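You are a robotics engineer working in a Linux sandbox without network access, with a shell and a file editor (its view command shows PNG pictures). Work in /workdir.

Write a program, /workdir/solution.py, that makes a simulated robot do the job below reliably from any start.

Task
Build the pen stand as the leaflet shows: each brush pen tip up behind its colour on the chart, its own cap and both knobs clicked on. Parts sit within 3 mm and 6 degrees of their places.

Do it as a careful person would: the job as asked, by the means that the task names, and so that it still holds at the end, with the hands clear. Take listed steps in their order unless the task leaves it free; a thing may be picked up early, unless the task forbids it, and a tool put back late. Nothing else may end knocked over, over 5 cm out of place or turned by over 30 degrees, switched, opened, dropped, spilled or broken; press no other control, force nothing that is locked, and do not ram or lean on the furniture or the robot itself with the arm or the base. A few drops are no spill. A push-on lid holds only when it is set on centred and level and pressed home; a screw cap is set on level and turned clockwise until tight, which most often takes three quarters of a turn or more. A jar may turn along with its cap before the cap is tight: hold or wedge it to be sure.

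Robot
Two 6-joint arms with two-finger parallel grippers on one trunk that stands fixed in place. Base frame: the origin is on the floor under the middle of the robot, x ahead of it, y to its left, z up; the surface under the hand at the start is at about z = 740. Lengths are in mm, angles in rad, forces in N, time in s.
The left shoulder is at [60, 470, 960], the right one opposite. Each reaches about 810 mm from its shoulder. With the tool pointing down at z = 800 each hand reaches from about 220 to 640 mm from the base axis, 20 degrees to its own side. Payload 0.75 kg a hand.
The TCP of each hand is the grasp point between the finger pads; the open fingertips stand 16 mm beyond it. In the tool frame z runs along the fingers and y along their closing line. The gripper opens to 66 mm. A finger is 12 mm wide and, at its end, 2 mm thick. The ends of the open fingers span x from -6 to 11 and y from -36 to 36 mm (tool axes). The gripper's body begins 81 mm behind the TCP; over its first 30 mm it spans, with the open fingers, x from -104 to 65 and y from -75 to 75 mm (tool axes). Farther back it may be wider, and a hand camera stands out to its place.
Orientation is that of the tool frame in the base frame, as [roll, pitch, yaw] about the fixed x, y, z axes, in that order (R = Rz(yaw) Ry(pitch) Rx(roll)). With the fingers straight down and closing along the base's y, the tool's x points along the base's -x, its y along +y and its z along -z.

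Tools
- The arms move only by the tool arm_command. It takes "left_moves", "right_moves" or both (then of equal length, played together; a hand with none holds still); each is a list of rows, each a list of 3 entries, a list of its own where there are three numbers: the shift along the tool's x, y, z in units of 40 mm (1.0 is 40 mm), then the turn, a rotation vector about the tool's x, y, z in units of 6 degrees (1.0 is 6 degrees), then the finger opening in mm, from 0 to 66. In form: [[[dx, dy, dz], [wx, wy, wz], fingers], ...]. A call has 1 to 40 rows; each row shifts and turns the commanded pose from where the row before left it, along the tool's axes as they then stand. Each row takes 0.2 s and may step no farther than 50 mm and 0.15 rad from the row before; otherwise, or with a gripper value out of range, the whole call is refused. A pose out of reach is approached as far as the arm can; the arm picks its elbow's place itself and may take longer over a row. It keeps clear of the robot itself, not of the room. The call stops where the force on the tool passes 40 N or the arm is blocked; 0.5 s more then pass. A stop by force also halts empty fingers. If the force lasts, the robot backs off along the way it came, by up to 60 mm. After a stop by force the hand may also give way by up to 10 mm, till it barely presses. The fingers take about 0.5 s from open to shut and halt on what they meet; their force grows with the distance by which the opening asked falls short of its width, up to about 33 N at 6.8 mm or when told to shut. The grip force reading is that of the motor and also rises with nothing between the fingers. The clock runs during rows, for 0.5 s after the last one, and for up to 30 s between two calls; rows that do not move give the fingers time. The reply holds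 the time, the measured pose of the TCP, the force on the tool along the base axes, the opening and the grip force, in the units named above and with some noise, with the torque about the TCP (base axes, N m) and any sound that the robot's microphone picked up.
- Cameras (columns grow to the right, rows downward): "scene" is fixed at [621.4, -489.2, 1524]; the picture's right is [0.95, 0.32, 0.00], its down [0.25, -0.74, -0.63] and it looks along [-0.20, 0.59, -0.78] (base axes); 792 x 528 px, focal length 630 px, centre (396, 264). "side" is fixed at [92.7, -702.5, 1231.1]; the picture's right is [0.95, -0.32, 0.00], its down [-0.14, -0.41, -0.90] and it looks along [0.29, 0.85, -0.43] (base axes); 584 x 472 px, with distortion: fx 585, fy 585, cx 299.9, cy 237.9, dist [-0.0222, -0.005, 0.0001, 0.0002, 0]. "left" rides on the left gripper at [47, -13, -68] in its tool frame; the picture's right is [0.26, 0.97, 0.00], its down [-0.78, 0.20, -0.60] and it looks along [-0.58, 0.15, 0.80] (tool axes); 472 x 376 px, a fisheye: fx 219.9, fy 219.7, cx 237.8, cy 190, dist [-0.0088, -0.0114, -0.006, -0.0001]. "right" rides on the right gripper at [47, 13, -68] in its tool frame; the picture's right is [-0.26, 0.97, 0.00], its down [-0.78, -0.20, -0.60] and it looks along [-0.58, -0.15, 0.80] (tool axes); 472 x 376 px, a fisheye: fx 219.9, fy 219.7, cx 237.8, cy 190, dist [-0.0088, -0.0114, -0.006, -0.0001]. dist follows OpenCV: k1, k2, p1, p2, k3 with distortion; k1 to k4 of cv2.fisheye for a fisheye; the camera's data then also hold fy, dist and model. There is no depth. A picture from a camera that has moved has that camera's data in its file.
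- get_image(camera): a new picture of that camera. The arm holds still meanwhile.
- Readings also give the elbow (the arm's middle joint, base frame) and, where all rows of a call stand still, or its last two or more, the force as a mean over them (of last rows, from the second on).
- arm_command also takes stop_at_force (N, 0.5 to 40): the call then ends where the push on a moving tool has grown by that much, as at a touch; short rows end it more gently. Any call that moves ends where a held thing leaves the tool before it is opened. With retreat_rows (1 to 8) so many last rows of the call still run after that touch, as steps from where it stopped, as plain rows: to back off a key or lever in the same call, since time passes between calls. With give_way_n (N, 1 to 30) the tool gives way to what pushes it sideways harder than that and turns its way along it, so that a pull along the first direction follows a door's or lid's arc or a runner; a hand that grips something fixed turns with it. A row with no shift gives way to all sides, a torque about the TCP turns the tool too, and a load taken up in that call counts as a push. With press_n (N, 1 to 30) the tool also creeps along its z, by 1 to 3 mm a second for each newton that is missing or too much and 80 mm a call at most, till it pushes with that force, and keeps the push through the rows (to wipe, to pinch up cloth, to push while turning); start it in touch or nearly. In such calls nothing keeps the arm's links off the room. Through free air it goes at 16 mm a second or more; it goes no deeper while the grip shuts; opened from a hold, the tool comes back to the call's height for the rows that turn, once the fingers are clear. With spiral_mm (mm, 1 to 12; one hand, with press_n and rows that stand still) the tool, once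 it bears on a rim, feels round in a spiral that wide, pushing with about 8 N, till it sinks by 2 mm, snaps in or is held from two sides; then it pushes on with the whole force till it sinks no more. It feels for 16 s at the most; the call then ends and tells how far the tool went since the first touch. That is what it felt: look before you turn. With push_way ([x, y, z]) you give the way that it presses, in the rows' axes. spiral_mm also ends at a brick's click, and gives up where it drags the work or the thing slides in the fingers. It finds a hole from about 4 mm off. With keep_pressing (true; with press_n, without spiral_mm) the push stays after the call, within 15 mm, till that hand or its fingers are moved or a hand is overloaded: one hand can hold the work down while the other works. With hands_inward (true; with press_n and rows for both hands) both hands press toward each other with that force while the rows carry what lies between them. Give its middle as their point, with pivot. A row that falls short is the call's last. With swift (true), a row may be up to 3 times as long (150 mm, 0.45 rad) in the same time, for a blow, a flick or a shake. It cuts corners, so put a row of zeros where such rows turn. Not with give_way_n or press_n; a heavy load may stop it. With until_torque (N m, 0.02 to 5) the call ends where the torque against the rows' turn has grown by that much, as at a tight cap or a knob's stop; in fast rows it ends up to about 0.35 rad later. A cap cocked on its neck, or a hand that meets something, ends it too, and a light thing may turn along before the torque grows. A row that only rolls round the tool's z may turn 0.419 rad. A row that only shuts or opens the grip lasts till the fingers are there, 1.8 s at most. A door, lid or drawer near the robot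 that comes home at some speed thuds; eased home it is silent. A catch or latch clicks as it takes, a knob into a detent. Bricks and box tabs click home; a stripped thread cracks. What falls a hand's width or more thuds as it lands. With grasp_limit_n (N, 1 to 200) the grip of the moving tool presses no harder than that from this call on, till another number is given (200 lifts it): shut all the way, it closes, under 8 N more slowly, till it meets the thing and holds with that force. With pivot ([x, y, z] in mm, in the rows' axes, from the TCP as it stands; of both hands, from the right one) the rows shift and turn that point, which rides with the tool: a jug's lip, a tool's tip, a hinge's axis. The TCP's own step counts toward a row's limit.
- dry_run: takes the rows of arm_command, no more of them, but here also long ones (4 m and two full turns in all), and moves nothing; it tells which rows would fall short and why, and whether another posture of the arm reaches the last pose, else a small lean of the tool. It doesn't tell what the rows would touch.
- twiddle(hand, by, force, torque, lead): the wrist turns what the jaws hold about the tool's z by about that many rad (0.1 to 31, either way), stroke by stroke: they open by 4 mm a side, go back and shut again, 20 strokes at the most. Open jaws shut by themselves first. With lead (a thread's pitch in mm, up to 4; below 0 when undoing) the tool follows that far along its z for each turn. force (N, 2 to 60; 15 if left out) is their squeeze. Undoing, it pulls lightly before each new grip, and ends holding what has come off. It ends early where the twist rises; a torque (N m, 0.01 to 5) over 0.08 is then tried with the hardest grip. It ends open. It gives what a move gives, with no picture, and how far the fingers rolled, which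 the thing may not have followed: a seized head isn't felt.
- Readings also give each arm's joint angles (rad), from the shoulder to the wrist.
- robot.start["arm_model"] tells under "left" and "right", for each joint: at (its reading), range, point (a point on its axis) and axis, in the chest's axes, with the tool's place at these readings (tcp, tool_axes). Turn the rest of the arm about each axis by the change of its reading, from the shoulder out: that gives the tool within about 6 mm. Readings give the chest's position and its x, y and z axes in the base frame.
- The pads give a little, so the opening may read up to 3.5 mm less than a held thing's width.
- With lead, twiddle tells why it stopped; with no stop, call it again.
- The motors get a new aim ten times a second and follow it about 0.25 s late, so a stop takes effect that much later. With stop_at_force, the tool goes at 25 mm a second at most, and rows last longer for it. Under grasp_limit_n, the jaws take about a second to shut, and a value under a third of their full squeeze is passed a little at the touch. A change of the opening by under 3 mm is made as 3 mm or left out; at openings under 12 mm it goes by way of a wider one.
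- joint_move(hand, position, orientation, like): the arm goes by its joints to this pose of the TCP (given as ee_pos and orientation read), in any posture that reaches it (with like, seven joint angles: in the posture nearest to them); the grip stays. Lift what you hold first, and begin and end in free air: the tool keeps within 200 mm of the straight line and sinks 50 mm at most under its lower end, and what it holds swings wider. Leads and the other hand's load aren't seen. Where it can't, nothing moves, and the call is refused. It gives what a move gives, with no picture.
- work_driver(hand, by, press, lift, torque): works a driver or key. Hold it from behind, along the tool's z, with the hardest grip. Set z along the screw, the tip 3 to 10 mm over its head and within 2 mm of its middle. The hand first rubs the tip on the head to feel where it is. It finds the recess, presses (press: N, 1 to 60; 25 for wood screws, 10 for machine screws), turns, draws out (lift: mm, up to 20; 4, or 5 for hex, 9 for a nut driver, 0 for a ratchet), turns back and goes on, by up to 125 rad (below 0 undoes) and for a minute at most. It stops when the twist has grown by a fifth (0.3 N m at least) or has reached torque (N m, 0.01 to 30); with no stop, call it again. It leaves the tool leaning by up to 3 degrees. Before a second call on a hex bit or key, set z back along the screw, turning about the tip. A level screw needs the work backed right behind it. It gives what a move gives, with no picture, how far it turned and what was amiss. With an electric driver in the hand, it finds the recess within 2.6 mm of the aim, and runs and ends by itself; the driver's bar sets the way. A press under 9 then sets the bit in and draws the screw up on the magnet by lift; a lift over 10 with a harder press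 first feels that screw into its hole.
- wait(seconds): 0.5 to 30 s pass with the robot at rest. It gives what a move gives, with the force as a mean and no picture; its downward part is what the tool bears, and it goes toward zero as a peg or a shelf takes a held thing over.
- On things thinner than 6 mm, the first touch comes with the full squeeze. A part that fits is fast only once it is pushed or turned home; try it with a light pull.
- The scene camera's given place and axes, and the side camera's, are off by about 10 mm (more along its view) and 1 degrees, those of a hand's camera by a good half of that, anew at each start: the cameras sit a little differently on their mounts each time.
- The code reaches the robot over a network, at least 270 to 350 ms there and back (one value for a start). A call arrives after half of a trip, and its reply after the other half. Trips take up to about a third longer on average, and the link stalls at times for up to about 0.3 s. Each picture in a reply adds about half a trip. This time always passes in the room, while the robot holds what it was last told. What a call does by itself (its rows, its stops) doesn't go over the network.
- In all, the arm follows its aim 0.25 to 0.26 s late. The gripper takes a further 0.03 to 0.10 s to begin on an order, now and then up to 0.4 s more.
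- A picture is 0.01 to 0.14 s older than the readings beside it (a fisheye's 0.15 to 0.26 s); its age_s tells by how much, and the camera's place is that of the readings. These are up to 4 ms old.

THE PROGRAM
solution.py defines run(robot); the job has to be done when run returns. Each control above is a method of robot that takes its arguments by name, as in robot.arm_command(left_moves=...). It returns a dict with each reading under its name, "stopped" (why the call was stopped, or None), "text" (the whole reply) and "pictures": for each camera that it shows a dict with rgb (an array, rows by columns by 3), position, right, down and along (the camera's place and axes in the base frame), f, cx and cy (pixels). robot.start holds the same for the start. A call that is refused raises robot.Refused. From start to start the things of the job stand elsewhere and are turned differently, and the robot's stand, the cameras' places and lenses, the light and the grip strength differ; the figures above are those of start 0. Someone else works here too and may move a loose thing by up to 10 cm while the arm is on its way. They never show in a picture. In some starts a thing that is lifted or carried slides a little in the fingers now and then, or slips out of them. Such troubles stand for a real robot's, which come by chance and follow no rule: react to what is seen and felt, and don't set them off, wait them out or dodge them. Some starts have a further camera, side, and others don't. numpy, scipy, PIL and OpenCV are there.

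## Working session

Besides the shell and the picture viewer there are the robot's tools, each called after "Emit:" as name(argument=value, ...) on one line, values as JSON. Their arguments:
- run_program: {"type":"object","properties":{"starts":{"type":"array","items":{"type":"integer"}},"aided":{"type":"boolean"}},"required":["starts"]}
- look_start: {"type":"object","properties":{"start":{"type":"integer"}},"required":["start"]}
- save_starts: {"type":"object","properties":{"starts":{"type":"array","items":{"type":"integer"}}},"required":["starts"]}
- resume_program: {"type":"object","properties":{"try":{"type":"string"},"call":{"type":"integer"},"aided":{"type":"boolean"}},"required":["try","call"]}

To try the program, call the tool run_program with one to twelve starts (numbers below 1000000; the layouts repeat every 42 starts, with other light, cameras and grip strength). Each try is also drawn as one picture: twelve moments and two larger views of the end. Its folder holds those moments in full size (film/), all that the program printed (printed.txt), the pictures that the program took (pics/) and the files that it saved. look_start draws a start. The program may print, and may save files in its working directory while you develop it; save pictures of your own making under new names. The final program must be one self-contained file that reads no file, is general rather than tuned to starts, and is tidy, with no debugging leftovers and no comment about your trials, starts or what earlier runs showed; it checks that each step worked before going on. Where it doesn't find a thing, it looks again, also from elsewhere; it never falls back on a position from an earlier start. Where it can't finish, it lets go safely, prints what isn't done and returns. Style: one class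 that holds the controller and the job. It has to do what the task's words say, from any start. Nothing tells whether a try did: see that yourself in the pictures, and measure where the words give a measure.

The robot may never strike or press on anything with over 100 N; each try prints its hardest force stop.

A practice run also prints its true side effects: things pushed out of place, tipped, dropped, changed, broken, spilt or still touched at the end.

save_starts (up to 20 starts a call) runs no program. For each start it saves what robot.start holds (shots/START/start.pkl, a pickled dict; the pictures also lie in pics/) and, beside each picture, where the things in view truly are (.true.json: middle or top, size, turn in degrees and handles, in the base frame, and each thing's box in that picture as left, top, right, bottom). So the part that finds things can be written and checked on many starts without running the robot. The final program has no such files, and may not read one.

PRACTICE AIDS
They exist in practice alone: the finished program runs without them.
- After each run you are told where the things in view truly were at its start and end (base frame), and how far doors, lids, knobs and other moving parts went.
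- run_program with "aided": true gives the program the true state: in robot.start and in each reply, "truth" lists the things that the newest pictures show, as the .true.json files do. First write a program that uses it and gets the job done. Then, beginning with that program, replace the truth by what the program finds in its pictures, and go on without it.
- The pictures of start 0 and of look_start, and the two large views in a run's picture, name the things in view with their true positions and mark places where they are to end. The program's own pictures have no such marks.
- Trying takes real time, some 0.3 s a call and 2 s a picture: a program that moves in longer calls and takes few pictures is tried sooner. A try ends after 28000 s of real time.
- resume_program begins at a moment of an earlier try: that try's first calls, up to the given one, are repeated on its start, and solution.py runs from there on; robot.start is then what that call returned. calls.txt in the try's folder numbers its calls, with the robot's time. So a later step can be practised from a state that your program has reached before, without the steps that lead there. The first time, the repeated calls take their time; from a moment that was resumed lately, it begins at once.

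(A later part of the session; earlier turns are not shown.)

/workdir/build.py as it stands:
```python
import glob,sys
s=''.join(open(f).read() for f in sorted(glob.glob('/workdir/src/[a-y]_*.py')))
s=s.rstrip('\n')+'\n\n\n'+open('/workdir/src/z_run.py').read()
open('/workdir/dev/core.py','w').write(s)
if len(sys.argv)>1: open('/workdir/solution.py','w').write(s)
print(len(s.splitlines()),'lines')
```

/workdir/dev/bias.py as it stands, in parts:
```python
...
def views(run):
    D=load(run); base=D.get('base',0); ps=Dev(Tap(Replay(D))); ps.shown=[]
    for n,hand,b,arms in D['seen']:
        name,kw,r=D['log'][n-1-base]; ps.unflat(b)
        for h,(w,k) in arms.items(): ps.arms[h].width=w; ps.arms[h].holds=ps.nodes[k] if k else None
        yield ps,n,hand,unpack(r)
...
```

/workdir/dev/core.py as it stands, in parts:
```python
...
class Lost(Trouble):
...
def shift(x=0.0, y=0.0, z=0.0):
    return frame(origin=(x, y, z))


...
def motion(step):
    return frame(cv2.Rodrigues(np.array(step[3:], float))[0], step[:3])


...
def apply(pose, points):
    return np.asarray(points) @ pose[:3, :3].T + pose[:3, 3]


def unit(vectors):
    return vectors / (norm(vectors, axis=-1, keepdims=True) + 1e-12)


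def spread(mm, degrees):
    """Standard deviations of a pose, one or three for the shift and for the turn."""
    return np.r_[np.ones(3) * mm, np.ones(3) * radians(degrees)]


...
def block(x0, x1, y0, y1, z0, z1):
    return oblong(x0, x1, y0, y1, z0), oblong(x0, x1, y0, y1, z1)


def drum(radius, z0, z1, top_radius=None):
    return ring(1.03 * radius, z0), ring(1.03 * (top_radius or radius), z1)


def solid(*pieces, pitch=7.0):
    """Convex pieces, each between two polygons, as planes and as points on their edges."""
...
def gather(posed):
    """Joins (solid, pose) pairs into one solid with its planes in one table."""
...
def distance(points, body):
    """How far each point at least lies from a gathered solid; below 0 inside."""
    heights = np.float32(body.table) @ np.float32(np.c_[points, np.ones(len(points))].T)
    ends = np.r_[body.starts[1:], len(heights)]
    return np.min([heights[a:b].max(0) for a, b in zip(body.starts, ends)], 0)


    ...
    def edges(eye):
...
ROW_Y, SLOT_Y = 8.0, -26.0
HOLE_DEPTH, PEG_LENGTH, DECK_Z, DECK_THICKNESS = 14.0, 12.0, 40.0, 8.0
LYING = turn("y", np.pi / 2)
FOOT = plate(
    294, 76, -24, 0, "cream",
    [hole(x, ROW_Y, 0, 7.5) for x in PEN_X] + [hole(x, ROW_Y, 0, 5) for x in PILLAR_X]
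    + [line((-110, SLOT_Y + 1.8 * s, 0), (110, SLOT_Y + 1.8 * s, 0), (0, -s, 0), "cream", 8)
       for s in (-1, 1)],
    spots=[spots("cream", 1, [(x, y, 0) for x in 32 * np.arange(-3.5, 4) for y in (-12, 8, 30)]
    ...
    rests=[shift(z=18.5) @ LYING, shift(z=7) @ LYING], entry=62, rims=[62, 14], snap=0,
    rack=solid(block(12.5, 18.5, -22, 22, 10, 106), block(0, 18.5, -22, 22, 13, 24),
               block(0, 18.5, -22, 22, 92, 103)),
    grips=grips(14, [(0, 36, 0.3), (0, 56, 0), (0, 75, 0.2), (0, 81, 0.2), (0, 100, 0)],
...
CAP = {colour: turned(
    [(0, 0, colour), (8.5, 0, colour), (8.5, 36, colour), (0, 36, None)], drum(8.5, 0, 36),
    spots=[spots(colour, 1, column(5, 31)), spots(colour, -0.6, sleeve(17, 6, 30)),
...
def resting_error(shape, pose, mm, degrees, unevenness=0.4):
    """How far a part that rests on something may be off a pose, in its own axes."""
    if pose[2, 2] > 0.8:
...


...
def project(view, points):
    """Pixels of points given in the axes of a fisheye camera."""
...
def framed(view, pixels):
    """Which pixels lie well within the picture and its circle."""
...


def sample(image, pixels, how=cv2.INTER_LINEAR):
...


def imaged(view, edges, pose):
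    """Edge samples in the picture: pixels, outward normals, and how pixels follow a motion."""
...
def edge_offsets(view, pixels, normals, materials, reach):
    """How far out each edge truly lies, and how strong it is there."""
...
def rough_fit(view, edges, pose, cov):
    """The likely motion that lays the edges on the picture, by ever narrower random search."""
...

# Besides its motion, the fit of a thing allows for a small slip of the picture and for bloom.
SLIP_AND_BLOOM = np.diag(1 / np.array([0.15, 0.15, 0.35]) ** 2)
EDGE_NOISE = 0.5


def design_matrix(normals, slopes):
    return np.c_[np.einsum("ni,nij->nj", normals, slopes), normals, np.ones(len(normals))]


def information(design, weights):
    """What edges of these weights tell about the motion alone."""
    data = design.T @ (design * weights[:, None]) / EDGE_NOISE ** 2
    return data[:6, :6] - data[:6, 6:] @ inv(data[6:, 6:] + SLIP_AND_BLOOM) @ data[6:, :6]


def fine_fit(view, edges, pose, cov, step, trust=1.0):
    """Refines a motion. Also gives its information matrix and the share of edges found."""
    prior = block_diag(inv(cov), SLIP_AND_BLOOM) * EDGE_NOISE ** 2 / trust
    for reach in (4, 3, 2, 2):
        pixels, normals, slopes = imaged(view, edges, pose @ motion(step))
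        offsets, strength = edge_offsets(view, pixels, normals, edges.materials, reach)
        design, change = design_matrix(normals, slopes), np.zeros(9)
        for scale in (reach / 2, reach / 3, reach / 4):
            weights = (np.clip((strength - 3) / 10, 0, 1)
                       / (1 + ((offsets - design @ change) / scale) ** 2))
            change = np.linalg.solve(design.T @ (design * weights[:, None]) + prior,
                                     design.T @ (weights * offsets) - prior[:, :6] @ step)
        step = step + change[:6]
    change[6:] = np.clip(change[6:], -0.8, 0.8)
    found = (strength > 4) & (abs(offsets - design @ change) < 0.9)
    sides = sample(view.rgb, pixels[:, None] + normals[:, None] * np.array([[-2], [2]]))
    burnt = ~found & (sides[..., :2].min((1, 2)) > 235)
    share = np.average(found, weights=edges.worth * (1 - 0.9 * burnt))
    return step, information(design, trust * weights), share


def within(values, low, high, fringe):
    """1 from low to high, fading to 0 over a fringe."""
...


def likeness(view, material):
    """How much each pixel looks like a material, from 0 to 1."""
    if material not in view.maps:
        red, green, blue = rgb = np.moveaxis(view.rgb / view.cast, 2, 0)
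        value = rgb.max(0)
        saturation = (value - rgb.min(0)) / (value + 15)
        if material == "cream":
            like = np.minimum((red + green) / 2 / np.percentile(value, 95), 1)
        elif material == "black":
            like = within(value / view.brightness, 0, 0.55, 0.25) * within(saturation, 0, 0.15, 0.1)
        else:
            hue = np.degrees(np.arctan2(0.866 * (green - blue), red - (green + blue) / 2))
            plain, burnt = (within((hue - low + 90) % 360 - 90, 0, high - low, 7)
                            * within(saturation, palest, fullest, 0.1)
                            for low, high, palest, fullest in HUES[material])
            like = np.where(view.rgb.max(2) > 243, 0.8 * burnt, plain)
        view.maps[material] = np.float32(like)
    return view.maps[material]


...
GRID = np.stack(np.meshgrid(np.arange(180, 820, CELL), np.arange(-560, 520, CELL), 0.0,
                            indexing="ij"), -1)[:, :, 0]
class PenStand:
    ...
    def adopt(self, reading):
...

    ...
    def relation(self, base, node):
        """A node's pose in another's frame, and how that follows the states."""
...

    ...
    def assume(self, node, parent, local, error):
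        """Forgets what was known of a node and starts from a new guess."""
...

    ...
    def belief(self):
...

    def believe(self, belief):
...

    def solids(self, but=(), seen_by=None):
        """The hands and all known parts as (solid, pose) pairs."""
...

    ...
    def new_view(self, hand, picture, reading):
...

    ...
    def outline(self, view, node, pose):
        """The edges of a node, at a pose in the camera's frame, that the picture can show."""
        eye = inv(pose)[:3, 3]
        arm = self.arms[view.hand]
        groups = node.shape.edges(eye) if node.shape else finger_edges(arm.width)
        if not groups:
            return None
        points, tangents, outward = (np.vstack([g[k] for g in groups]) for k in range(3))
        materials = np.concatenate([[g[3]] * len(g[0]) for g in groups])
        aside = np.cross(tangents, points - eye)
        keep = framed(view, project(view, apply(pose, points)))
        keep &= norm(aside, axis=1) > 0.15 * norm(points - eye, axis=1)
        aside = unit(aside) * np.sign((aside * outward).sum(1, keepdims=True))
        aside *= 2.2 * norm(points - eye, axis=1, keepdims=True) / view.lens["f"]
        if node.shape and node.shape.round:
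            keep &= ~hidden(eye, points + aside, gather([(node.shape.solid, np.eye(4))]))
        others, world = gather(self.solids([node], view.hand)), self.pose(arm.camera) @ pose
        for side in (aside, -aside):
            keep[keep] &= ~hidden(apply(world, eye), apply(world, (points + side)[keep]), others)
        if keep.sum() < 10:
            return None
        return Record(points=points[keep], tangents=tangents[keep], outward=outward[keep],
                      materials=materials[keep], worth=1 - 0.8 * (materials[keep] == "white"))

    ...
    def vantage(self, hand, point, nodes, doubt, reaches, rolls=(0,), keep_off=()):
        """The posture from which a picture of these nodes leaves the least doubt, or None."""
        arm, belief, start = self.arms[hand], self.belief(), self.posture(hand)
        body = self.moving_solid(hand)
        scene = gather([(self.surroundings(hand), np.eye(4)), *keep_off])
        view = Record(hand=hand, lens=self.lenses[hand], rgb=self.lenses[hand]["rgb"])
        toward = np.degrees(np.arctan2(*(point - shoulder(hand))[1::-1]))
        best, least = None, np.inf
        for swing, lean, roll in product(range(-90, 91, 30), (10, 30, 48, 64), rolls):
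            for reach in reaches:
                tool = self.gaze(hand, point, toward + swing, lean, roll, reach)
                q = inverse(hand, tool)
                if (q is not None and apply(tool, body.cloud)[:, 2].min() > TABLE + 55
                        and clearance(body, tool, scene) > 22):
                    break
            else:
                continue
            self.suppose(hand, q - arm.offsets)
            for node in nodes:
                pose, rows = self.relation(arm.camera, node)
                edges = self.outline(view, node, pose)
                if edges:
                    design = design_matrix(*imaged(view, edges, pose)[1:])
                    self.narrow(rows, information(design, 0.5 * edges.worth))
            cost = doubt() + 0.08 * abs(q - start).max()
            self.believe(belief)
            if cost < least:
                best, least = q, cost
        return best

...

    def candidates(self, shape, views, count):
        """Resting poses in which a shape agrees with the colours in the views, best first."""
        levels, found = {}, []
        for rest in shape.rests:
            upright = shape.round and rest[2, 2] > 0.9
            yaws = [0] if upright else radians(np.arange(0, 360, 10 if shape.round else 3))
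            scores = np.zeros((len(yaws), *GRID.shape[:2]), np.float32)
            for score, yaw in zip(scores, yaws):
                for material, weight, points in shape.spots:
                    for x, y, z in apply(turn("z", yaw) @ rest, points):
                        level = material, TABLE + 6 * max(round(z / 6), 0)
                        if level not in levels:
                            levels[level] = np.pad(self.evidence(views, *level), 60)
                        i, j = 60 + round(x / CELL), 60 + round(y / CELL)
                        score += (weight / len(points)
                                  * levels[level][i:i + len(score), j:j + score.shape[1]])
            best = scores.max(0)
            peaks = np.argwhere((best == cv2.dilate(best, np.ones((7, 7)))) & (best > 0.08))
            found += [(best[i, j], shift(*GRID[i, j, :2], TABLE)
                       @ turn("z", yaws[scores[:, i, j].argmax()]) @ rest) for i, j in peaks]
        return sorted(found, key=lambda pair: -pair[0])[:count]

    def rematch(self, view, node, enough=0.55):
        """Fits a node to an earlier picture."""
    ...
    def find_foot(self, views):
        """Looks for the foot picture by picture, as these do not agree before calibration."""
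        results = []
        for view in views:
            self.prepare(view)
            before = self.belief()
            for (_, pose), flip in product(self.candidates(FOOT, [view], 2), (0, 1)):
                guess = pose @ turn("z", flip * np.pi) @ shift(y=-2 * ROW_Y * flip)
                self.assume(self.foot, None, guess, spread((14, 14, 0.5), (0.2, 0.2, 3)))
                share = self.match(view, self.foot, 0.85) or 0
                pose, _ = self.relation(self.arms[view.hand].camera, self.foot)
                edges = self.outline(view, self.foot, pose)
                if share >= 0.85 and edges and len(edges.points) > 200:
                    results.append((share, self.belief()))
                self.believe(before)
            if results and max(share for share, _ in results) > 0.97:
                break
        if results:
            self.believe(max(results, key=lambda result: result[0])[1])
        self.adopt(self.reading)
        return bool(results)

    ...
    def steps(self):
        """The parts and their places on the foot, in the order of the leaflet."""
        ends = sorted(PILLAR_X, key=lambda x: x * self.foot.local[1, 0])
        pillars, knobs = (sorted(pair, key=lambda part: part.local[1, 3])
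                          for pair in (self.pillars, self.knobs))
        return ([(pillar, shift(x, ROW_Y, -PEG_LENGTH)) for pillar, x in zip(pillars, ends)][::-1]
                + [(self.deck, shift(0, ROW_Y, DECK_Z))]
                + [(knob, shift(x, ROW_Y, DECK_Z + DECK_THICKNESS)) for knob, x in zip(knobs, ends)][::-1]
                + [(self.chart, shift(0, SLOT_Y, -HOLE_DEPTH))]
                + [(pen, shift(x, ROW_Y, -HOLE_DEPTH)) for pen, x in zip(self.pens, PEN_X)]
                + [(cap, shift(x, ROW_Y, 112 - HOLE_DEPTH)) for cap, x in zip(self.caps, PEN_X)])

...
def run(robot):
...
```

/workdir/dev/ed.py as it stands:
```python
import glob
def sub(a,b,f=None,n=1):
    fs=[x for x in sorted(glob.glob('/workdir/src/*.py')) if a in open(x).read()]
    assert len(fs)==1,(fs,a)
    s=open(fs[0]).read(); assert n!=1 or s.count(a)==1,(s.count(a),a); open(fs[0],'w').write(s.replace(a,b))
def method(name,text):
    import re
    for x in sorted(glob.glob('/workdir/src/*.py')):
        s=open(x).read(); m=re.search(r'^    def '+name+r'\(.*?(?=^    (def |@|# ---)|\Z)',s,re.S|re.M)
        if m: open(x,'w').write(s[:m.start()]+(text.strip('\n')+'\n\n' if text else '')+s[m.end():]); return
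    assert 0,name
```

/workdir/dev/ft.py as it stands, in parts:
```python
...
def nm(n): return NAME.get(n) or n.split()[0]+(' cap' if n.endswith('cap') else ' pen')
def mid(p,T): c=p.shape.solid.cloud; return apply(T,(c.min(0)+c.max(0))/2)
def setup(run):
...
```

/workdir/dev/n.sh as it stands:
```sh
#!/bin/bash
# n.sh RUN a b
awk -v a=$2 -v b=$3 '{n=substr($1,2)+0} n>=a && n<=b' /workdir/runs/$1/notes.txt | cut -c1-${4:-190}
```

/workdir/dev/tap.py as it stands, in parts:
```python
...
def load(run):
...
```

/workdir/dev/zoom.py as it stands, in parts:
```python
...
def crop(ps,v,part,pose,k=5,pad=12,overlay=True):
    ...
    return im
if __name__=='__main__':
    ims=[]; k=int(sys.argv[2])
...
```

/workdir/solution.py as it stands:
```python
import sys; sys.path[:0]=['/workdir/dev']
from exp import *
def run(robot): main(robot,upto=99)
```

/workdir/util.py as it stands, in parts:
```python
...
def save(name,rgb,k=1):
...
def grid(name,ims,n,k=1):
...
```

View /workdir/v/a.png

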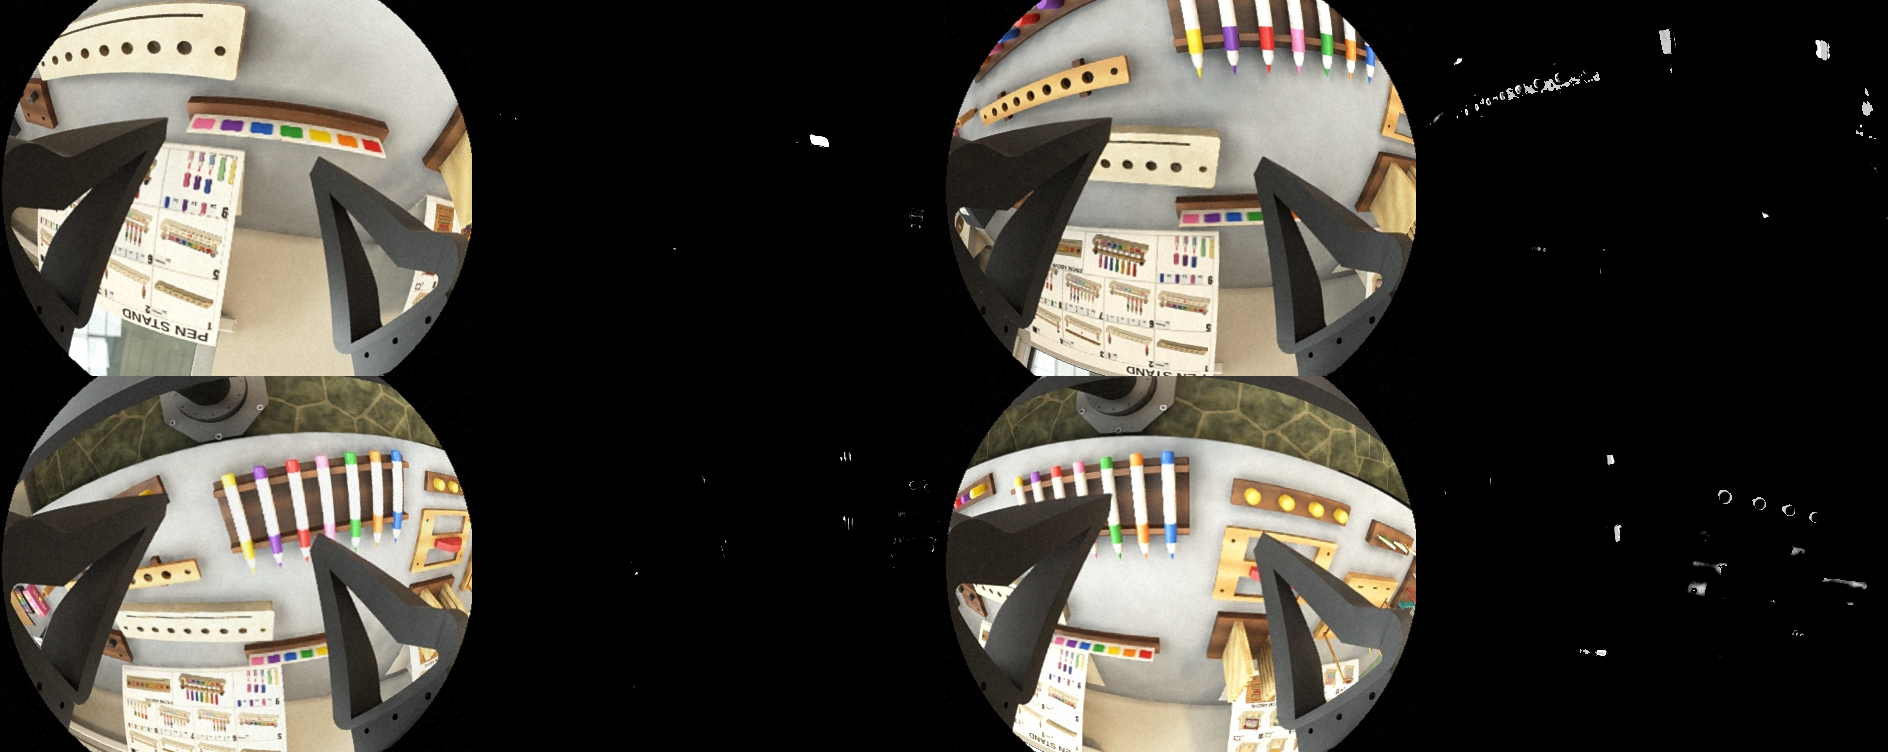

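```bash
cd /workdir; python3 - <<'E'
import sys; sys.path[:0]=['/workdir/dev']
from zoom import *
ims=[]
want={487:'red cap',493:'red cap',536:'orange cap',540:'orange cap',594:'green cap',599:'green cap',514:'red cap',559:'orange cap',589:'yellow cap',617:'green cap'}
for ps,n,hand,r in views('022_start27'):
    if n not in want: continue
    v=ps.new_view(hand,r['pictures'][hand],r); part=[p for p in ps.parts if p.name==want[n]][0]
    pose,_=ps.relation(ps.arms[hand].camera,part)
    if n in (514,559,589,617): pose=pose@shift(z=-2)
    im=crop(ps,v,part,pose,5,15); s=440/max(im.shape[:2]); im=cv2.resize(im,None,fx=s,fy=s,interpolation=cv2.INTER_AREA); o=np.zeros((440,360,3),np.uint8); o[:im.shape[0],:min(360,im.shape[1])]=im[:,:360]; ims.append(o)
util.grid('a',ims,5)
E
```

```text
(no output)
```

View /workdir/v/a.png

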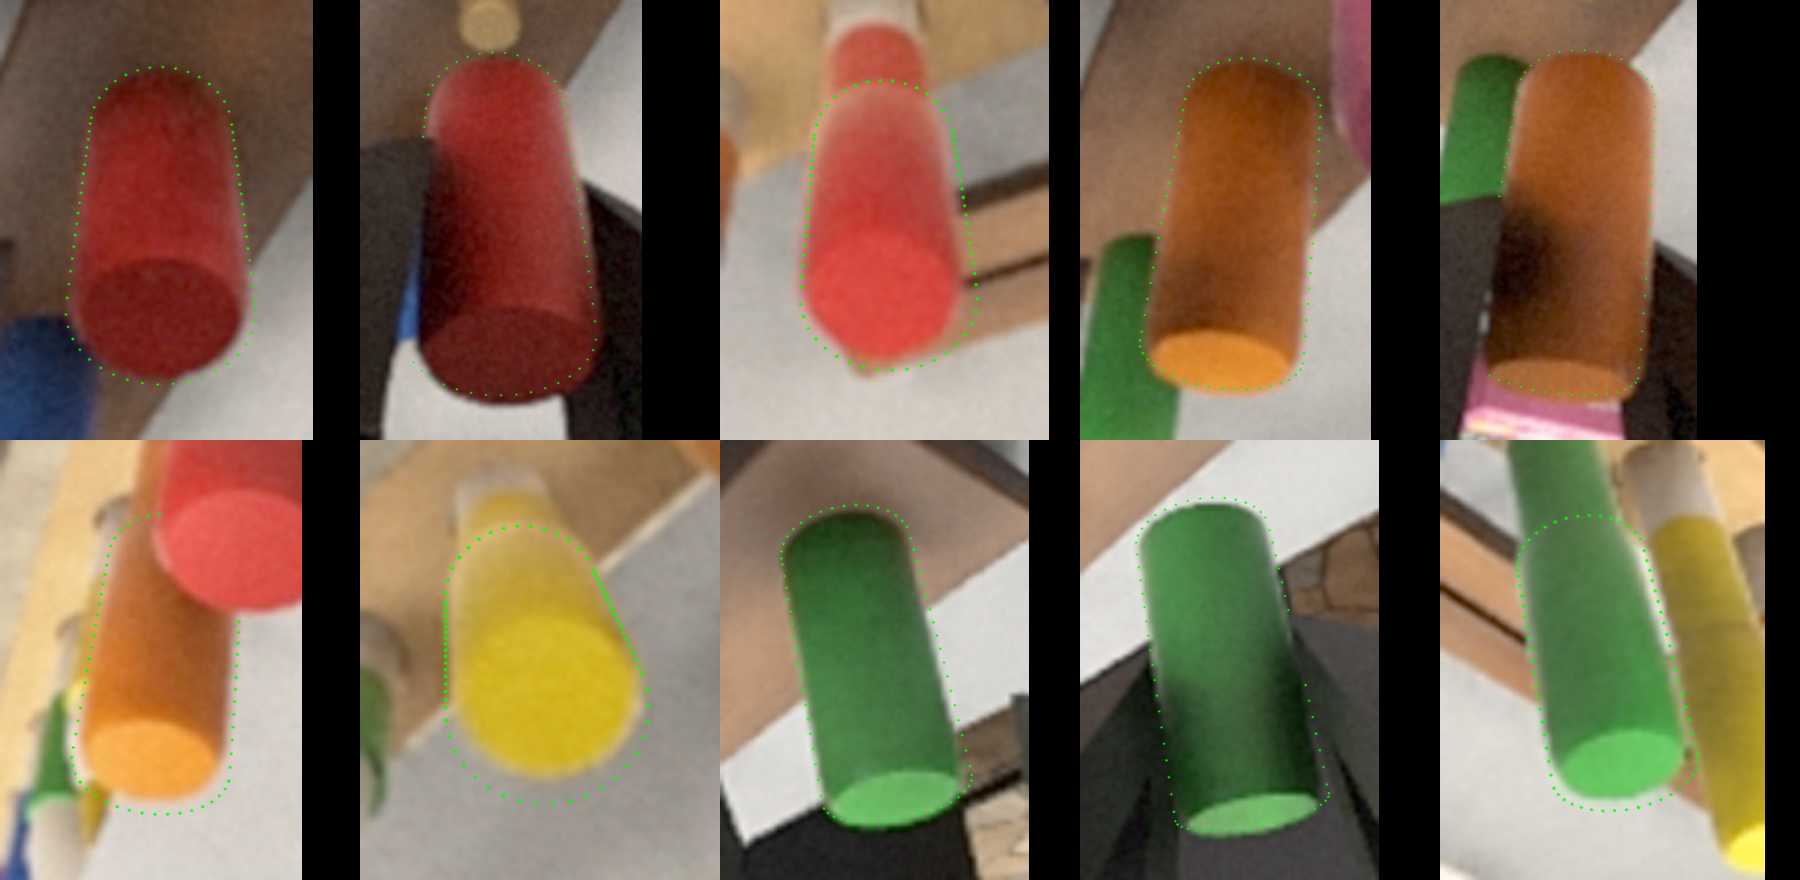

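```bash
cd /workdir; python3 - <<'E'
import sys; sys.path[:0]=['/workdir/dev']
from zoom import *
want={485:'red cap',487:'red cap',526:'orange cap',528:'orange cap',534:'orange cap',536:'orange cap',592:'green cap',594:'green cap'}
for ps,n,hand,r in views('022_start27'):
    if n==485: print([t for t in r['truth'] if 'cap' in t['name']][:1])
    if n not in want: continue
    v=ps.new_view(hand,r['pictures'][hand],r); part=[p for p in ps.parts if p.name==want[n]][0]
    pose,_=ps.relation(ps.arms[hand].camera,part); e=ps.outline(v,part,pose)
    cov=np.diag(spread((1,1,.5),(.3,.3,.01))**2); st=rough_fit(v,e,pose,cov); st,_,sh=fine_fit(v,e,pose,cov,st); e=ps.outline(v,part,pose@motion(st))
    px,nr,sl=imaged(v,e,pose@motion(st)); off,s=edge_offsets(v,px,nr,e.materials,4)
    J=np.einsum('ni,nij->nj',nr,sl); rad=unit(e.points*(1,1,0)); g=(J[:,:3]*rad).sum(1); t=e.points[:,2]/36
    A=np.c_[J,g*(1-t),g*t,J[:,2]*t]; w=(s>6)*1.
    P=np.diag(1/np.r_[spread((1,1,.5),(.3,.3,.01)),2,2,2]**2)*.25
    for _ in range(4):
        x=np.linalg.solve(A.T@(A*w[:,None])+P,A.T@(w*off)-P[:,:6]@st); w=(s>6)/(1+((off-A@x)/.6)**2)
    print(n,round(sh,2),'dr0 dr1 dh',x[6:],'dz',(st+x[:6])[2].round(2),'rms',np.sqrt(np.average((off-A@x)**2,weights=w)).round(2))
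E
```

```text
[{'name': 'red brush pen cap', 'centre': [250.0, -84.0, 768.0], 'size': [17.0, 17.0, 36.0], 'yaw': -83.0, 'tilt': 0, 'foot_top_z': [750.0, 786.0]}]
485 0.88 dr0 dr1 dh [ 0.03 -0.47 -1.68] dz 0.17 rms 0.25
487 0.75 dr0 dr1 dh [ 0.21 -0.4  -1.27] dz 0.06 rms 0.29
526 0.92 dr0 dr1 dh [-0.19 -0.62  0.13] dz 0.41 rms 0.28
528 0.67 dr0 dr1 dh [-0.04 -0.57  0.7 ] dz 0.21 rms 0.39
534 0.88 dr0 dr1 dh [-0.22 -0.72  0.06] dz -0.04 rms 0.39
536 0.76 dr0 dr1 dh [ 0.09 -0.52  0.1 ] dz 0.27 rms 0.39
592 0.89 dr0 dr1 dh [-0.42 -0.67 -0.58] dz 0.24 rms 0.29
594 0.92 dr0 dr1 dh [-0.27 -0.51  0.13] dz 0.19 rms 0.24
```

```bash
cd /workdir; cat > /tmp/t.py <<'E'
import sys; sys.path[:0]=['/workdir/dev']
from ft import *
import json,glob
ps,views,tr=setup('022_start14'); c=np.array([282,-229,758.]); ims=[]
for v in views:
    p=project(v,apply(inv(v.pose),c)); d=norm(v.pose[:3,3]-c)
    if framed(v,p) and sample(v.free,p[None,None])[0,0]>.5:
        im=cv2.getRectSubPix(np.ascontiguousarray(v.lens['rgb']),(100,100),tuple(map(float,p))); ims.append(cv2.resize(im,None,fx=4,fy=4,interpolation=cv2.INTER_CUBIC)); print(d)
util.grid('a',ims[:4],4)
for s in range(42):
    seen={}
    for fn in glob.glob(f'/workdir/shots/{s}/pics/*.true.json'):
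        T=json.load(open(fn)); T=T['things'] if isinstance(T,dict) else T
        for t in T:
            if 'cap' in t['name'] and t.get('tilt',0)>20: seen[t['name'].split()[0]]=(t['centre'],t['yaw'],t['tilt'])
    if seen: print(s,seen)
E
OMP_NUM_THREADS=1 python3 /tmp/t.py; ls shots/14 shots/14/pics
```

```text
264.7555423739295
252.60191989448953
0 {'orange': ([272.0, -121.0, 758.0], 157.0, 90)}
4 {'orange': ([254.0, -205.0, 758.0], 40.0, 90)}
9 {'orange': ([276.0, -271.0, 758.0], -77.0, 90)}
14 {'orange': ([282.0, -229.0, 758.0], 173.0, 90)}
15 {'red': ([342.0, -101.0, 758.0], 164.0, 90)}
17 {'red': ([315.0, -155.0, 758.0], 58.0, 90)}
19 {'red': ([379.0, -85.0, 758.0], 162.0, 90)}
28 {'orange': ([319.0, -203.0, 758.0], -101.0, 90)}
35 {'orange': ([317.0, -325.0, 748.0], -2.0, 90)}
37 {'orange': ([301.0, -216.0, 748.0], -16.0, 90)}
39 {'red': ([327.0, -80.0, 758.0], 112.0, 90)}
shots/14:
pics
start.pkl

shots/14/pics:
000_left.json
000_left.png
000_left.true.json
000_right.json
000_right.png
000_right.true.json
000_scene.json
000_scene.png
000_scene.true.json
000_side.json
000_side.png
000_side.true.json
```

View /workdir/v/a.png

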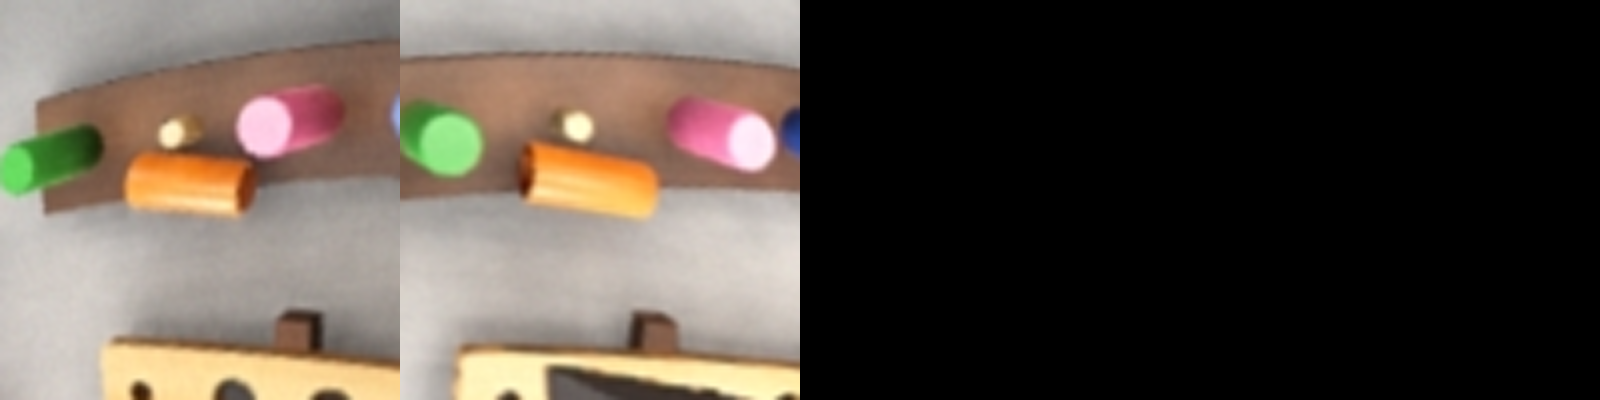

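```bash
cd /workdir; cat dev/calls.py | head -20; dev/n.sh 022_start27 293 311; python3 dev/calls.py 022_start27 297-303; python3 dev/calls.py 022_start27 527-532; python3 dev/calls.py 022_start27 561-567
```

```text
import sys; sys.path[:0]=['/workdir/dev']
from tap import *
D=load(sys.argv[1]); a,b=map(int,sys.argv[2].split('-')); base=D.get('base',0)
for i,(n,k,r) in enumerate(D['log'],1+base):
    if a<=i<=b and n!='get_image':
        for h in HANDS:
            if h+'_moves' in k or k.get('hand')==h or n=='wait':
                m=k.get(h+'_moves',[]); s=np.sum([x[0] for x in m],0)*40 if m else 0
                print(i,h[0],len(m),'sum',np.round(s,1),'open',m and m[-1][2],{x:y for x,y in k.items() if 'moves' not in x},'t',r['time'],'pos',r[h+'_ee_pos'],'F',r[h+'_ft_force'],'w',r[h+'_gripper_width'],r[h+'_grip_force'],(r['stopped'] or '')[:60])
                if len(sys.argv)>3: print('    ',[l for l in r['text'].splitlines() if not l.startswith(('left','right','chest','time'))])
[294]  look l foot 0.73 orange pen 0.84 true [470, 126, 819] t0 est [470.2 128.1 818.2]
[294] seated orange pen True [0.5 -0.1 -0.7] [0.1 0.6 0.0] False
[294] === done orange pen 555
[294] plan yellow pen take  left grip 78.00 [-6.3 0.0 84.9] lean 12.54 q [52.0 47.0 76.0 12.0 64.0 52.0] gape 16 cost 0.75
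[296]  look l yellow pen 0.96 true [312, 62, 759] t90 est [312.2 64.0 756.9]
[298]  look l yellow pen 0.87 true [312, 62, 759] t90 est [312.7 63.8 756.9]
[301] TROUBLE the left hand does not get to the yellow pen
[302] plan yellow pen take  left grip 60.00 [-10.8 -0.0 78.3] lean 31.34 q [47.0 54.0 65.0 25.0 81.0 -136.0] gape 16 cost 1.31
[304]  look l yellow pen 0.9 true [313, 59, 759] t90 est [310.6 60.3 757.0]
[306]  look l yellow pen 0.82 true [313, 59, 759] t90 est [310.5 60.1 757.1]
[311]  track l [0.72, 0.69, 0.62, 0.54] [-3.9 -0.4 1.6 0.0 0.4 0.0] doubt 1.69 w 12.60 true [314, 58, 794] t90 est [313.4 60.0 794.8]
[311] plan yellow pen put GOAL left grip 60.37 [-7.4 0.5 76.7] lean 60.18 q [61.0 54.0 68.0 -63.0 77.0 -60.0] gape 16 cost 1.32
297 l 4 sum [-4.1  4.6 33.6] open 30 {} t 567.0 pos [334.5, 63.5, 790.8] F [0.1, -0.7, 2.1] w 30.3 0.2 
299 l 5 sum [-2.7  0.4 22.6] open 30 {} t 569.5 pos [332.5, 63.8, 772.3] F [-0.6, 3.4, 12.2] w 30.0 0.1 
300 l 2 sum [-0.4 -3.3 -0.2] open 30 {} t 570.8 pos [333.4, 61.9, 772.2] F [-5.3, 9.5, 15.8] w 30.0 0.0 
301 l 2 sum [2.1 3.4 4.7] open 30 {} t 572.0 pos [333.6, 61.6, 772.1] F [0.2, 3.5, 17.6] w 30.0 0.1 
302 l 6 sum [  9.2  -9.9 -62.6] open 30 {} t 574.1 pos [332.0, 62.9, 807.7] F [-1.0, -1.0, -3.0] w 30.3 0.1 
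303 l 27 sum [ 0.7  3.4 -3.2] open 44 {} t 586.1 pos [340.3, 62.9, 822.1] F [-5.5, 4.6, 0.7] w 44.4 0.1 
527 l 4 sum [ 6.1  4.3 32.4] open 33 {} t 1003.4 pos [270.3, -187.0, 796.3] F [-1.4, 7.2, 1.1] w 33.3 0.0 
529 l 5 sum [ 2.7 -0.5 19.6] open 33 {} t 1005.9 pos [273.8, -200.4, 787.6] F [-3.0, 10.3, 7.2] w 33.3 0.0 
530 l 3 sum [6.9 1.4 3.5] open 33 {} t 1007.3 pos [273.3, -199.9, 785.7] F [-1.9, 5.4, 10.5] w 33.3 0.1 
531 l 2 sum [2.4 2.2 1.2] open 33 {} t 1008.6 pos [273.4, -199.8, 785.7] F [-1.0, 0.0, 10.2] w 33.3 0.1 
532 l 6 sum [-52.4 -10.8 -53.7] open 33 {} t 1010.7 pos [273.9, -196.5, 821.4] F [0.5, -2.9, -2.6] w 33.3 0.0 
562 l 4 sum [ 8.2  6.7 35.1] open 33 {} t 1061.4 pos [241.6, -5.5, 791.4] F [0.3, 0.6, 1.7] w 32.9 0.1 
564 l 5 sum [-5.1  2.1 16.9] open 33 {} t 1063.8 pos [243.6, -7.1, 772.0] F [-1.5, 3.2, 0.3] w 32.9 0.0 
565 l 4 sum [ 0. -0.  0.] open 0.0 {'grasp_limit_n': 200} t 1065.7 pos [244.0, -8.3, 771.8] F [-2.0, 5.3, 0.3] w 15.2 26.6 
566 l 7 sum [ -7.  -5. -60.] open 0.0 {} t 1068.1 pos [243.8, -8.4, 814.5] F [0.4, -0.1, -3.3] w 15.2 26.9 
```

```bash
cd /workdir; cp -r src dev/src_022; python3 - <<'E'
import sys; sys.path[:0]=['/workdir/dev']
from ed import *
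sub('''[(0, 0, colour), (8.5, 0, colour), (8.5, 36, colour), (0, 36, None)], drum(8.5, 0, 36),''','''[(0, 0, colour), (8.5, 0, colour), (7.9, 36, colour), (0, 36, None)], drum(8.5, 0, 36, 7.9),''')
sub('112 - HOLE_DEPTH','CAP_Z')
sub('HOLE_DEPTH, PEG_LENGTH, DECK_Z, DECK_THICKNESS = 14.0, 12.0, 40.0, 8.0','HOLE_DEPTH, PEG_LENGTH, DECK_Z, DECK_THICKNESS, CAP_Z = 14.0, 12.0, 40.0, 8.0, 96.0')
sub('block(0, 18.5, -22, 22, 13, 24),\n               block(0, 18.5, -22, 22, 92, 103))','block(0, 18.5, -22, 22, 10, 27),\n               block(0, 18.5, -22, 22, 88, 107))')
sub('''# Besides its motion, the fit of a thing allows for a small slip of the picture and for bloom.
SLIP_AND_BLOOM = np.diag(1 / np.array([0.15, 0.15, 0.35]) ** 2)
EDGE_NOISE = 0.5


def design_matrix(normals, slopes):
    return np.c_[np.einsum("ni,nij->nj", normals, slopes), normals, np.ones(len(normals))]
''','''# Besides its motion, the fit of a thing allows for flaws of the picture, in pixels:
# a slip either way, bloom and, as sheen eats into its colours, the size of a round part.
FLAWS = np.diag(1 / np.array([0.15, 0.15, 0.35, 0.3]) ** 2)
EDGE_NOISE = 0.5


def design_matrix(edges, pixels, normals, slopes):
    """How the edges' offsets follow the motion and the flaws."""
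    spokes = pixels - pixels.mean(0)
    growth = edges.round * (normals * spokes).sum(1) / norm(spokes, axis=1).mean()
    return np.c_[np.einsum("ni,nij->nj", normals, slopes), normals, np.ones(len(normals)), growth]
''')
sub('data[6:, 6:] + SLIP_AND_BLOOM','data[6:, 6:] + FLAWS')
sub('block_diag(inv(cov), SLIP_AND_BLOOM)','block_diag(inv(cov), FLAWS)')
sub('design_matrix(normals, slopes), np.zeros(9)','design_matrix(edges, pixels, normals, slopes), np.zeros(10)')
sub('design_matrix(*imaged(view, edges, pose)[1:])','design_matrix(edges, *imaged(view, edges, pose))')
sub('''        if node.shape and node.shape.round:
            keep''','''        is_round = bool(node.shape and node.shape.round)
        if is_round:
            keep''')
sub('''materials=materials[keep], worth=1 - 0.8 * (materials[keep] == "white"))''','''materials=materials[keep], worth=1 - 0.8 * (materials[keep] == "white"),
                      round=is_round)''')
sub('like = np.where(view.rgb.max(2) > 243, 0.8 * burnt, plain)','''pale = within(view.rgb.max(2), 243, 999, 50)
            like = np.maximum(0.8 * pale * burnt, np.where(pale < 1, plain, 0))''')
method('find','''
    def verify(self, part, pose, views):
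        """Fits a part that rests near a pose to the nearest pictures. Gives how well they agree."""
        self.assume(part, None, pose, resting_error(part.shape, pose, 3, 4))
        middle, shares = apply(pose, part.shape.solid.cloud.mean(0)), []
        for view in sorted(views, key=lambda view: norm(view.pose[:3, 3] - middle)):
            share = self.rematch(view, part, 0.6)
            shares += [] if share is None else [share]
            if len(shares) == (4 if max(shares, default=0) > 0.55 else 2):
                break
        return sum(sorted(shares)[-3:]) / (min(len(shares), 3) + 0.2)

    def find(self, part, views, near):
        """Searches pictures for a part that lies or stands somewhere, likely near a place.

        Gives whether it is there.
        """
        part.parent = part.local = None
        others, before, results = gather(self.solids()), self.belief(), []
        for score, pose in self.candidates(part.shape, views, near)[:40]:
            middle = apply(pose, part.shape.solid.cloud.mean(0))
            if distance(middle[None], others)[0] > 2 and len(results) < 12:
                agreement = self.verify(part, pose, views)
                results.append((agreement + score / 2, agreement, score, self.belief()))
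                self.believe(before)
        self.results = results
        results = [result for result in results if result[1] > 0.6]
        if results:
            self.believe(max(results, key=lambda result: result[0])[-1])
        self.adopt(self.reading)
        return bool(results)
''')
sub('def candidates(self, shape, views, count):','def candidates(self, shape, views, near):')
sub('''        for rest in shape.rests:
            upright''','''        unlikely = (norm(GRID[..., :2] - near, axis=2) / 900) ** 2
        for rest in shape.rests:
            upright''')
sub('''            found += [(best[i, j], shift''','''            best = best + 0.1 * (rest is shape.rests[0]) - unlikely
            found += [(best[i, j], shift''')
sub('return sorted(found, key=lambda pair: -pair[0])[:count]','return sorted(found, key=lambda pair: -pair[0])')
sub('self.candidates(FOOT, [view], 2)','self.candidates(FOOT, [view], (480, 40))[:2]')
E
python3 build.py; cat > dev/findtest.py <<'E'
import sys; sys.path[:0]=['/workdir/dev']
from ft import *
from multiprocessing import Pool
def one(run):
    ps,views,tr=setup(run); g=mid(ps.foot,ps.foot.local)-tr[0]['centre']; t=time.time(); out=[]; found={}
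    for p in [ps.deck,ps.chart,*ps.pens,*ps.pillars,*ps.knobs,*ps.caps]:
        ok=ps.find(p,views,ps.foot.local[:2,3]); k=ps.nodes.index(p); R=sorted(ps.results,key=lambda r:-r[0]); T=[np.array(x['centre']) for x in tr if nm(x['name'])==p.name]
        tag=p.name[:3]+p.name[-3:]*(' ' in p.name)
        if not ok: out.append(f'{tag} MISSING {R and R[0][1]:.2f}'); continue
        c=mid(p,p.local); e=min([norm(c-g-x) for x in T],default=0); found[tag]=p.local
        best=[r for r in R if r[1]>.6][0]
        riv=[r for r in R if norm(mid(p,r[3][1][k][1])-c)>5 and not (len(T)==2 and min(norm(mid(p,r[3][1][k][1])-g-x) for x in T)<5)]
        m=best[0]-riv[0][0] if riv else 9
        if e>4 or m<.15 or best[1]<.7: out.append(f"{tag} {best[1]:.2f}+{best[2]:.2f} m{m:.2f}"+(f"@{norm(mid(p,riv[0][3][1][k][1])-c):.0f}" if riv else '')+(f" ERR{e:.0f}" if e>4 else ''))
    caps=sorted([c for c in ps.caps if c.local is not None],key=lambda c:c.local[1,3]); C=np.array([mid(c,c.local) for c in caps])
    row=' '.join(f"{c.name[0]}{'L' if c.local[2,2]<.5 else ''}{'' if abs(x[2]-g[2]-768)<3 else round(x[2]-g[2])}"+f" {norm((x-y)[:2]):.0f}" for c,x,y in zip(caps,C,np.roll(C,-1,0)))
    return f"{run[4:]} {time.time()-t:.0f}s [{row}] "+' | '.join(out)
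if __name__=='__main__':
    with Pool(2) as P:
        for s in P.imap(one,sys.argv[1:]): print(s,flush=True)
E
echo 008_start0 008_start11 009_start3 009_start30 018_start5 018_start19 019_start9 022_start14 022_start24 022_start27 022_start6 > dev/findruns; OMP_NUM_THREADS=1 timeout 570 python3 dev/findtest.py $(cat dev/findruns)
```

```text
1812 lines
start0 21s [g 48 oL759 37 p 40 b 40 r 40 p 50 yL759 249] orapen 0.87+0.62 m0.01@182 | yelpen 0.92+0.79 m0.15@26 | pil 0.86+0.75 m0.15@306 | redcap 0.84+0.68 m0.10@9 | oracap 0.88+0.56 m0.03@203 | yelcap 0.93+0.65 m0.06@9
start11 20s [g 40 o 40 p 40 b 41 r 39 p 40 y 240] pinpen 0.91+0.49 m0.05@35 ERR35
start3 23s [gL759 92 p 40 b 40 r 40 p 40 o 155 yL749 389] orapen 0.88+0.59 m0.03@181 | yelpen 0.87+0.74 m0.14@38 | pil 0.61+0.53 m0.03@572 ERR714 | oracap 0.84+0.55 m0.11@200 ERR197 | yelcap 0.70+0.36 m0.03@371 | grecap 0.87+0.47 m0.10@535 | pincap 0.83+0.61 m0.09@419
start30 22s [gL749 94 o 40 p 40 b 41 r 40 p 40 y 293] redpen 0.86+0.64 m0.12@26 | blupen 0.83+0.55 m0.09@9 | pinpen 0.85+0.50 m0.08@11 | redcap 0.89+0.69 m0.12@9 | oracap 0.84+0.67 m0.00@200 | purcap 0.94+0.68 m0.14@9
start5 23s [g 40 o 41 pL759 46 b 40 r 40 p 40 y 240] pinpen 0.87+0.42 m0.02@35 | pil 0.84+0.67 m0.20@371 ERR5 | kno 0.94+1.12 m0.46@18 ERR4 | kno 0.94+1.11 m0.63@632 ERR4 | oracap 0.92+0.66 m0.07@201 | pincap 0.93+0.39 m0.07@10
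start19 21s [g 40 o 40 p 39 b 43 rL758 44 p 53 yL758 251] orapen 0.91+0.39 m0.08@181 | blupen 0.88+0.70 m0.14@26 | redcap 0.92+0.65 m0.03@8 | oracap 0.90+0.51 m0.07@211 | blucap 0.94+0.68 m0.13@9 | purcap 0.94+0.76 m0.13@10 | pincap 0.92+0.63 m0.07@9
start9 20s [g 51 oL758 38 p 40 b 40 r 41 p 40 y 241] pinpen 0.92+0.61 m0.07@35 | oracap 0.91+0.63 m0.10@194 | grecap 0.93+0.68 m0.09@10 | purcap 0.89+0.77 m0.06@10 | pincap 0.93+0.66 m0.08@9
start14 21s [g 46 oL759 40 p 40 b 40 r 41 p 40 y 241] orapen 0.92+0.47 m0.02@181 ERR179 | yelpen 0.70+0.49 m0.24@63 ERR20 | grepen 0.81+0.77 m0.13@26 | blupen 0.78+0.66 m0.12@26 | oracap 0.87+0.55 m0.01@198 | yelcap 0.93+0.72 m0.11@152 | blucap 0.90+0.66 m0.11@9 | purcap 0.94+0.71 m0.14@9
start24 21s [g 40 o 40 p 40 b 40 r 40 p 38 yL758 236] purpen 0.83+0.83 m0.14@36 | pinpen 0.90+0.58 m0.06@34 | pil 0.84+0.67 m0.25@319 ERR4 | redcap 0.92+0.71 m0.09@9 | oracap 0.93+0.62 m0.11@196 | yelcap 0.91+0.73 m0.07@9 | blucap 0.93+0.66 m0.11@10 | purcap 0.94+0.79 m0.09@9 | pincap 0.93+0.64 m0.11@9
start27 21s [g 40 o 40 p 40 b 41 r 40 p 41 y 241] orapen 0.88+0.72 m0.12@182 | pinpen 0.83+0.71 m0.06@34 | yelcap 0.79+0.69 m0.08@63 | grecap 0.91+0.56 m0.12@9
start6 22s [g 41 o 40 p 40 b 40 r 40 p 40 y 240] orapen MISSING 0.51 | blupen 0.89+0.57 m0.09@26 | pil 0.81+0.67 m0.10@353 | redcap 0.94+0.75 m0.12@10 | grecap 0.91+0.77 m0.08@10
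```

```bash
cd /workdir; cat > /tmp/t.py <<'E'
import sys; sys.path[:0]=['/workdir/dev']
from ft import *
out=[]; strips=[]
for run in open('dev/findruns').read().split():
    ps,views,tr=setup(run); g=mid(ps.foot,ps.foot.local)-tr[0]['centre']; T={nm(t['name']):t for t in tr}
    ps.find(ps.pens[3],views,ps.foot.local[:2,3]); G=ps.pens[3].local.copy(); c0=np.array(T['green pen']['centre']); row=[]
    for i,p in enumerate(ps.pens):
        P=shift(*(T[p.name]['centre']-c0))@G; ps.verify(p,P,views); P=p.local
        vs=sorted(views,key=lambda v:norm(v.pose[:3,3]-P[:3,3])); k=0; tiles=[]
        for v in vs:
            px=project(v,apply(inv(v.pose)@P,[(0,y,z) for z in (90,94,98,102,106) for y in(-4,0,4)]))
            if not framed(v,px).all() or sample(v.free,px[None]).min()<1 or norm(v.pose[:3,3]-P[:3,3])>400: continue
            c=sample(v.rgb,px[None])[0]; out+=[(i,*x,*v.cast,v.brightness) for x in c]
            tiles.append(cv2.getRectSubPix(np.ascontiguousarray(v.lens['rgb']),(26,36),tuple(map(float,px.mean(0)))))
        tiles=(tiles+[np.zeros((36,26,3),np.uint8)]*4)[:4]; row.append(np.hstack(tiles))
    strips.append(np.hstack(row)); ps.adopt(ps.reading)
np.save('/tmp/cols.npy',np.array(out))
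util.grid('a',[cv2.resize(np.vstack(strips),None,fx=2.3,fy=2.3,interpolation=cv2.INTER_NEAREST)],1)
E
OMP_NUM_THREADS=1 python3 /tmp/t.py; python3 - <<'E'
import numpy as np
A=np.load('/tmp/cols.npy'); rgb=A[:,1:4]/A[:,4:7]; r,g,b=rgb.T; h=np.degrees(np.arctan2(.866*(g-b),r-(g+b)/2)); v=rgb.max(1); s=(v-rgb.min(1))/(v+15); m=A[:,1:4].max(1)
for i,n in enumerate('red orange yellow green blue purple pink'.split()):
    for lo,hi in ((0,200),(200,235),(235,250),(250,300)):
        k=(A[:,0]==i)&(m>=lo)&(m<hi)
        if k.sum()>5: print(n,lo,k.sum(),'hue',np.percentile((h[k]+90)%360-90,[3,25,50,75,97]).round(),'sat',np.percentile(s[k],[3,25,50,75,97]).round(2))
E
```

```text
red 0 56 hue [0. 1. 2. 2. 5.] sat [0.61 0.66 0.7  0.71 0.74]
red 200 171 hue [-2.  0.  1.  2.  2.] sat [0.48 0.57 0.62 0.68 0.75]
red 235 137 hue [-11.  -0.   1.   1.   2.] sat [0.32 0.46 0.54 0.59 0.68]
red 250 56 hue [-11.  -3.   1.   2.   3.] sat [0.25 0.36 0.44 0.52 0.66]
orange 0 16 hue [24. 25. 27. 28. 29.] sat [0.65 0.72 0.75 0.78 0.78]
orange 200 141 hue [ 26.  29.  32.  36. 123.] sat [0.11 0.48 0.62 0.71 0.78]
orange 235 162 hue [ 29.  33.  38.  44. 224.] sat [0.08 0.32 0.44 0.55 0.74]
orange 250 146 hue [ 31.  39.  47.  55. 158.] sat [0.05 0.26 0.36 0.53 0.69]
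yellow 0 10 hue [51. 52. 52. 52. 52.] sat [0.66 0.71 0.72 0.74 0.75]
yellow 200 138 hue [ 50.  53.  55.  59. 121.] sat [0.12 0.48 0.64 0.74 0.83]
yellow 235 184 hue [ 52.  56.  60.  72. 200.] sat [0.12 0.33 0.53 0.64 0.78]
yellow 250 163 hue [ 56.  60.  61.  64. 110.] sat [0.09 0.24 0.4  0.49 0.66]
green 0 158 hue [113. 118. 120. 122. 132.] sat [0.41 0.48 0.5  0.54 0.57]
green 200 165 hue [116. 120. 122. 130. 162.] sat [0.29 0.42 0.47 0.49 0.55]
green 235 50 hue [116. 121. 128. 139. 192.] sat [0.27 0.39 0.42 0.46 0.59]
green 250 32 hue [118. 119. 121. 139. 190.] sat [0.26 0.31 0.35 0.41 0.51]
blue 0 80 hue [219. 220. 221. 224. 229.] sat [0.51 0.61 0.66 0.68 0.72]
blue 200 156 hue [216. 218. 220. 222. 225.] sat [0.51 0.56 0.6  0.64 0.71]
blue 235 136 hue [205. 216. 217. 219. 225.] sat [0.41 0.53 0.59 0.62 0.67]
blue 250 78 hue [190. 208. 215. 219. 222.] sat [0.39 0.52 0.58 0.61 0.67]
purple 0 236 hue [-90. -88. -84. 267. 269.] sat [0.43 0.48 0.52 0.54 0.56]
purple 200 146 hue [-89. -87. 253. 263. 269.] sat [0.35 0.43 0.47 0.49 0.53]
purple 235 81 hue [-89. -85. -82. 257. 270.] sat [0.31 0.37 0.42 0.47 0.57]
purple 250 32 hue [-81. -77. -73. 250. 267.] sat [0.24 0.3  0.39 0.42 0.48]
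pink 0 16 hue [-30. -28. -25. -24. -23.] sat [0.43 0.44 0.44 0.44 0.45]
pink 200 123 hue [-75. -46. -37. -30. 256.] sat [0.19 0.25 0.31 0.38 0.43]
pink 235 135 hue [-87. -56. -47. -35. 249.] sat [0.15 0.21 0.25 0.33 0.41]
pink 250 161 hue [-86. -59. -42. 233. 263.] sat [0.05 0.15 0.24 0.28 0.35]
```

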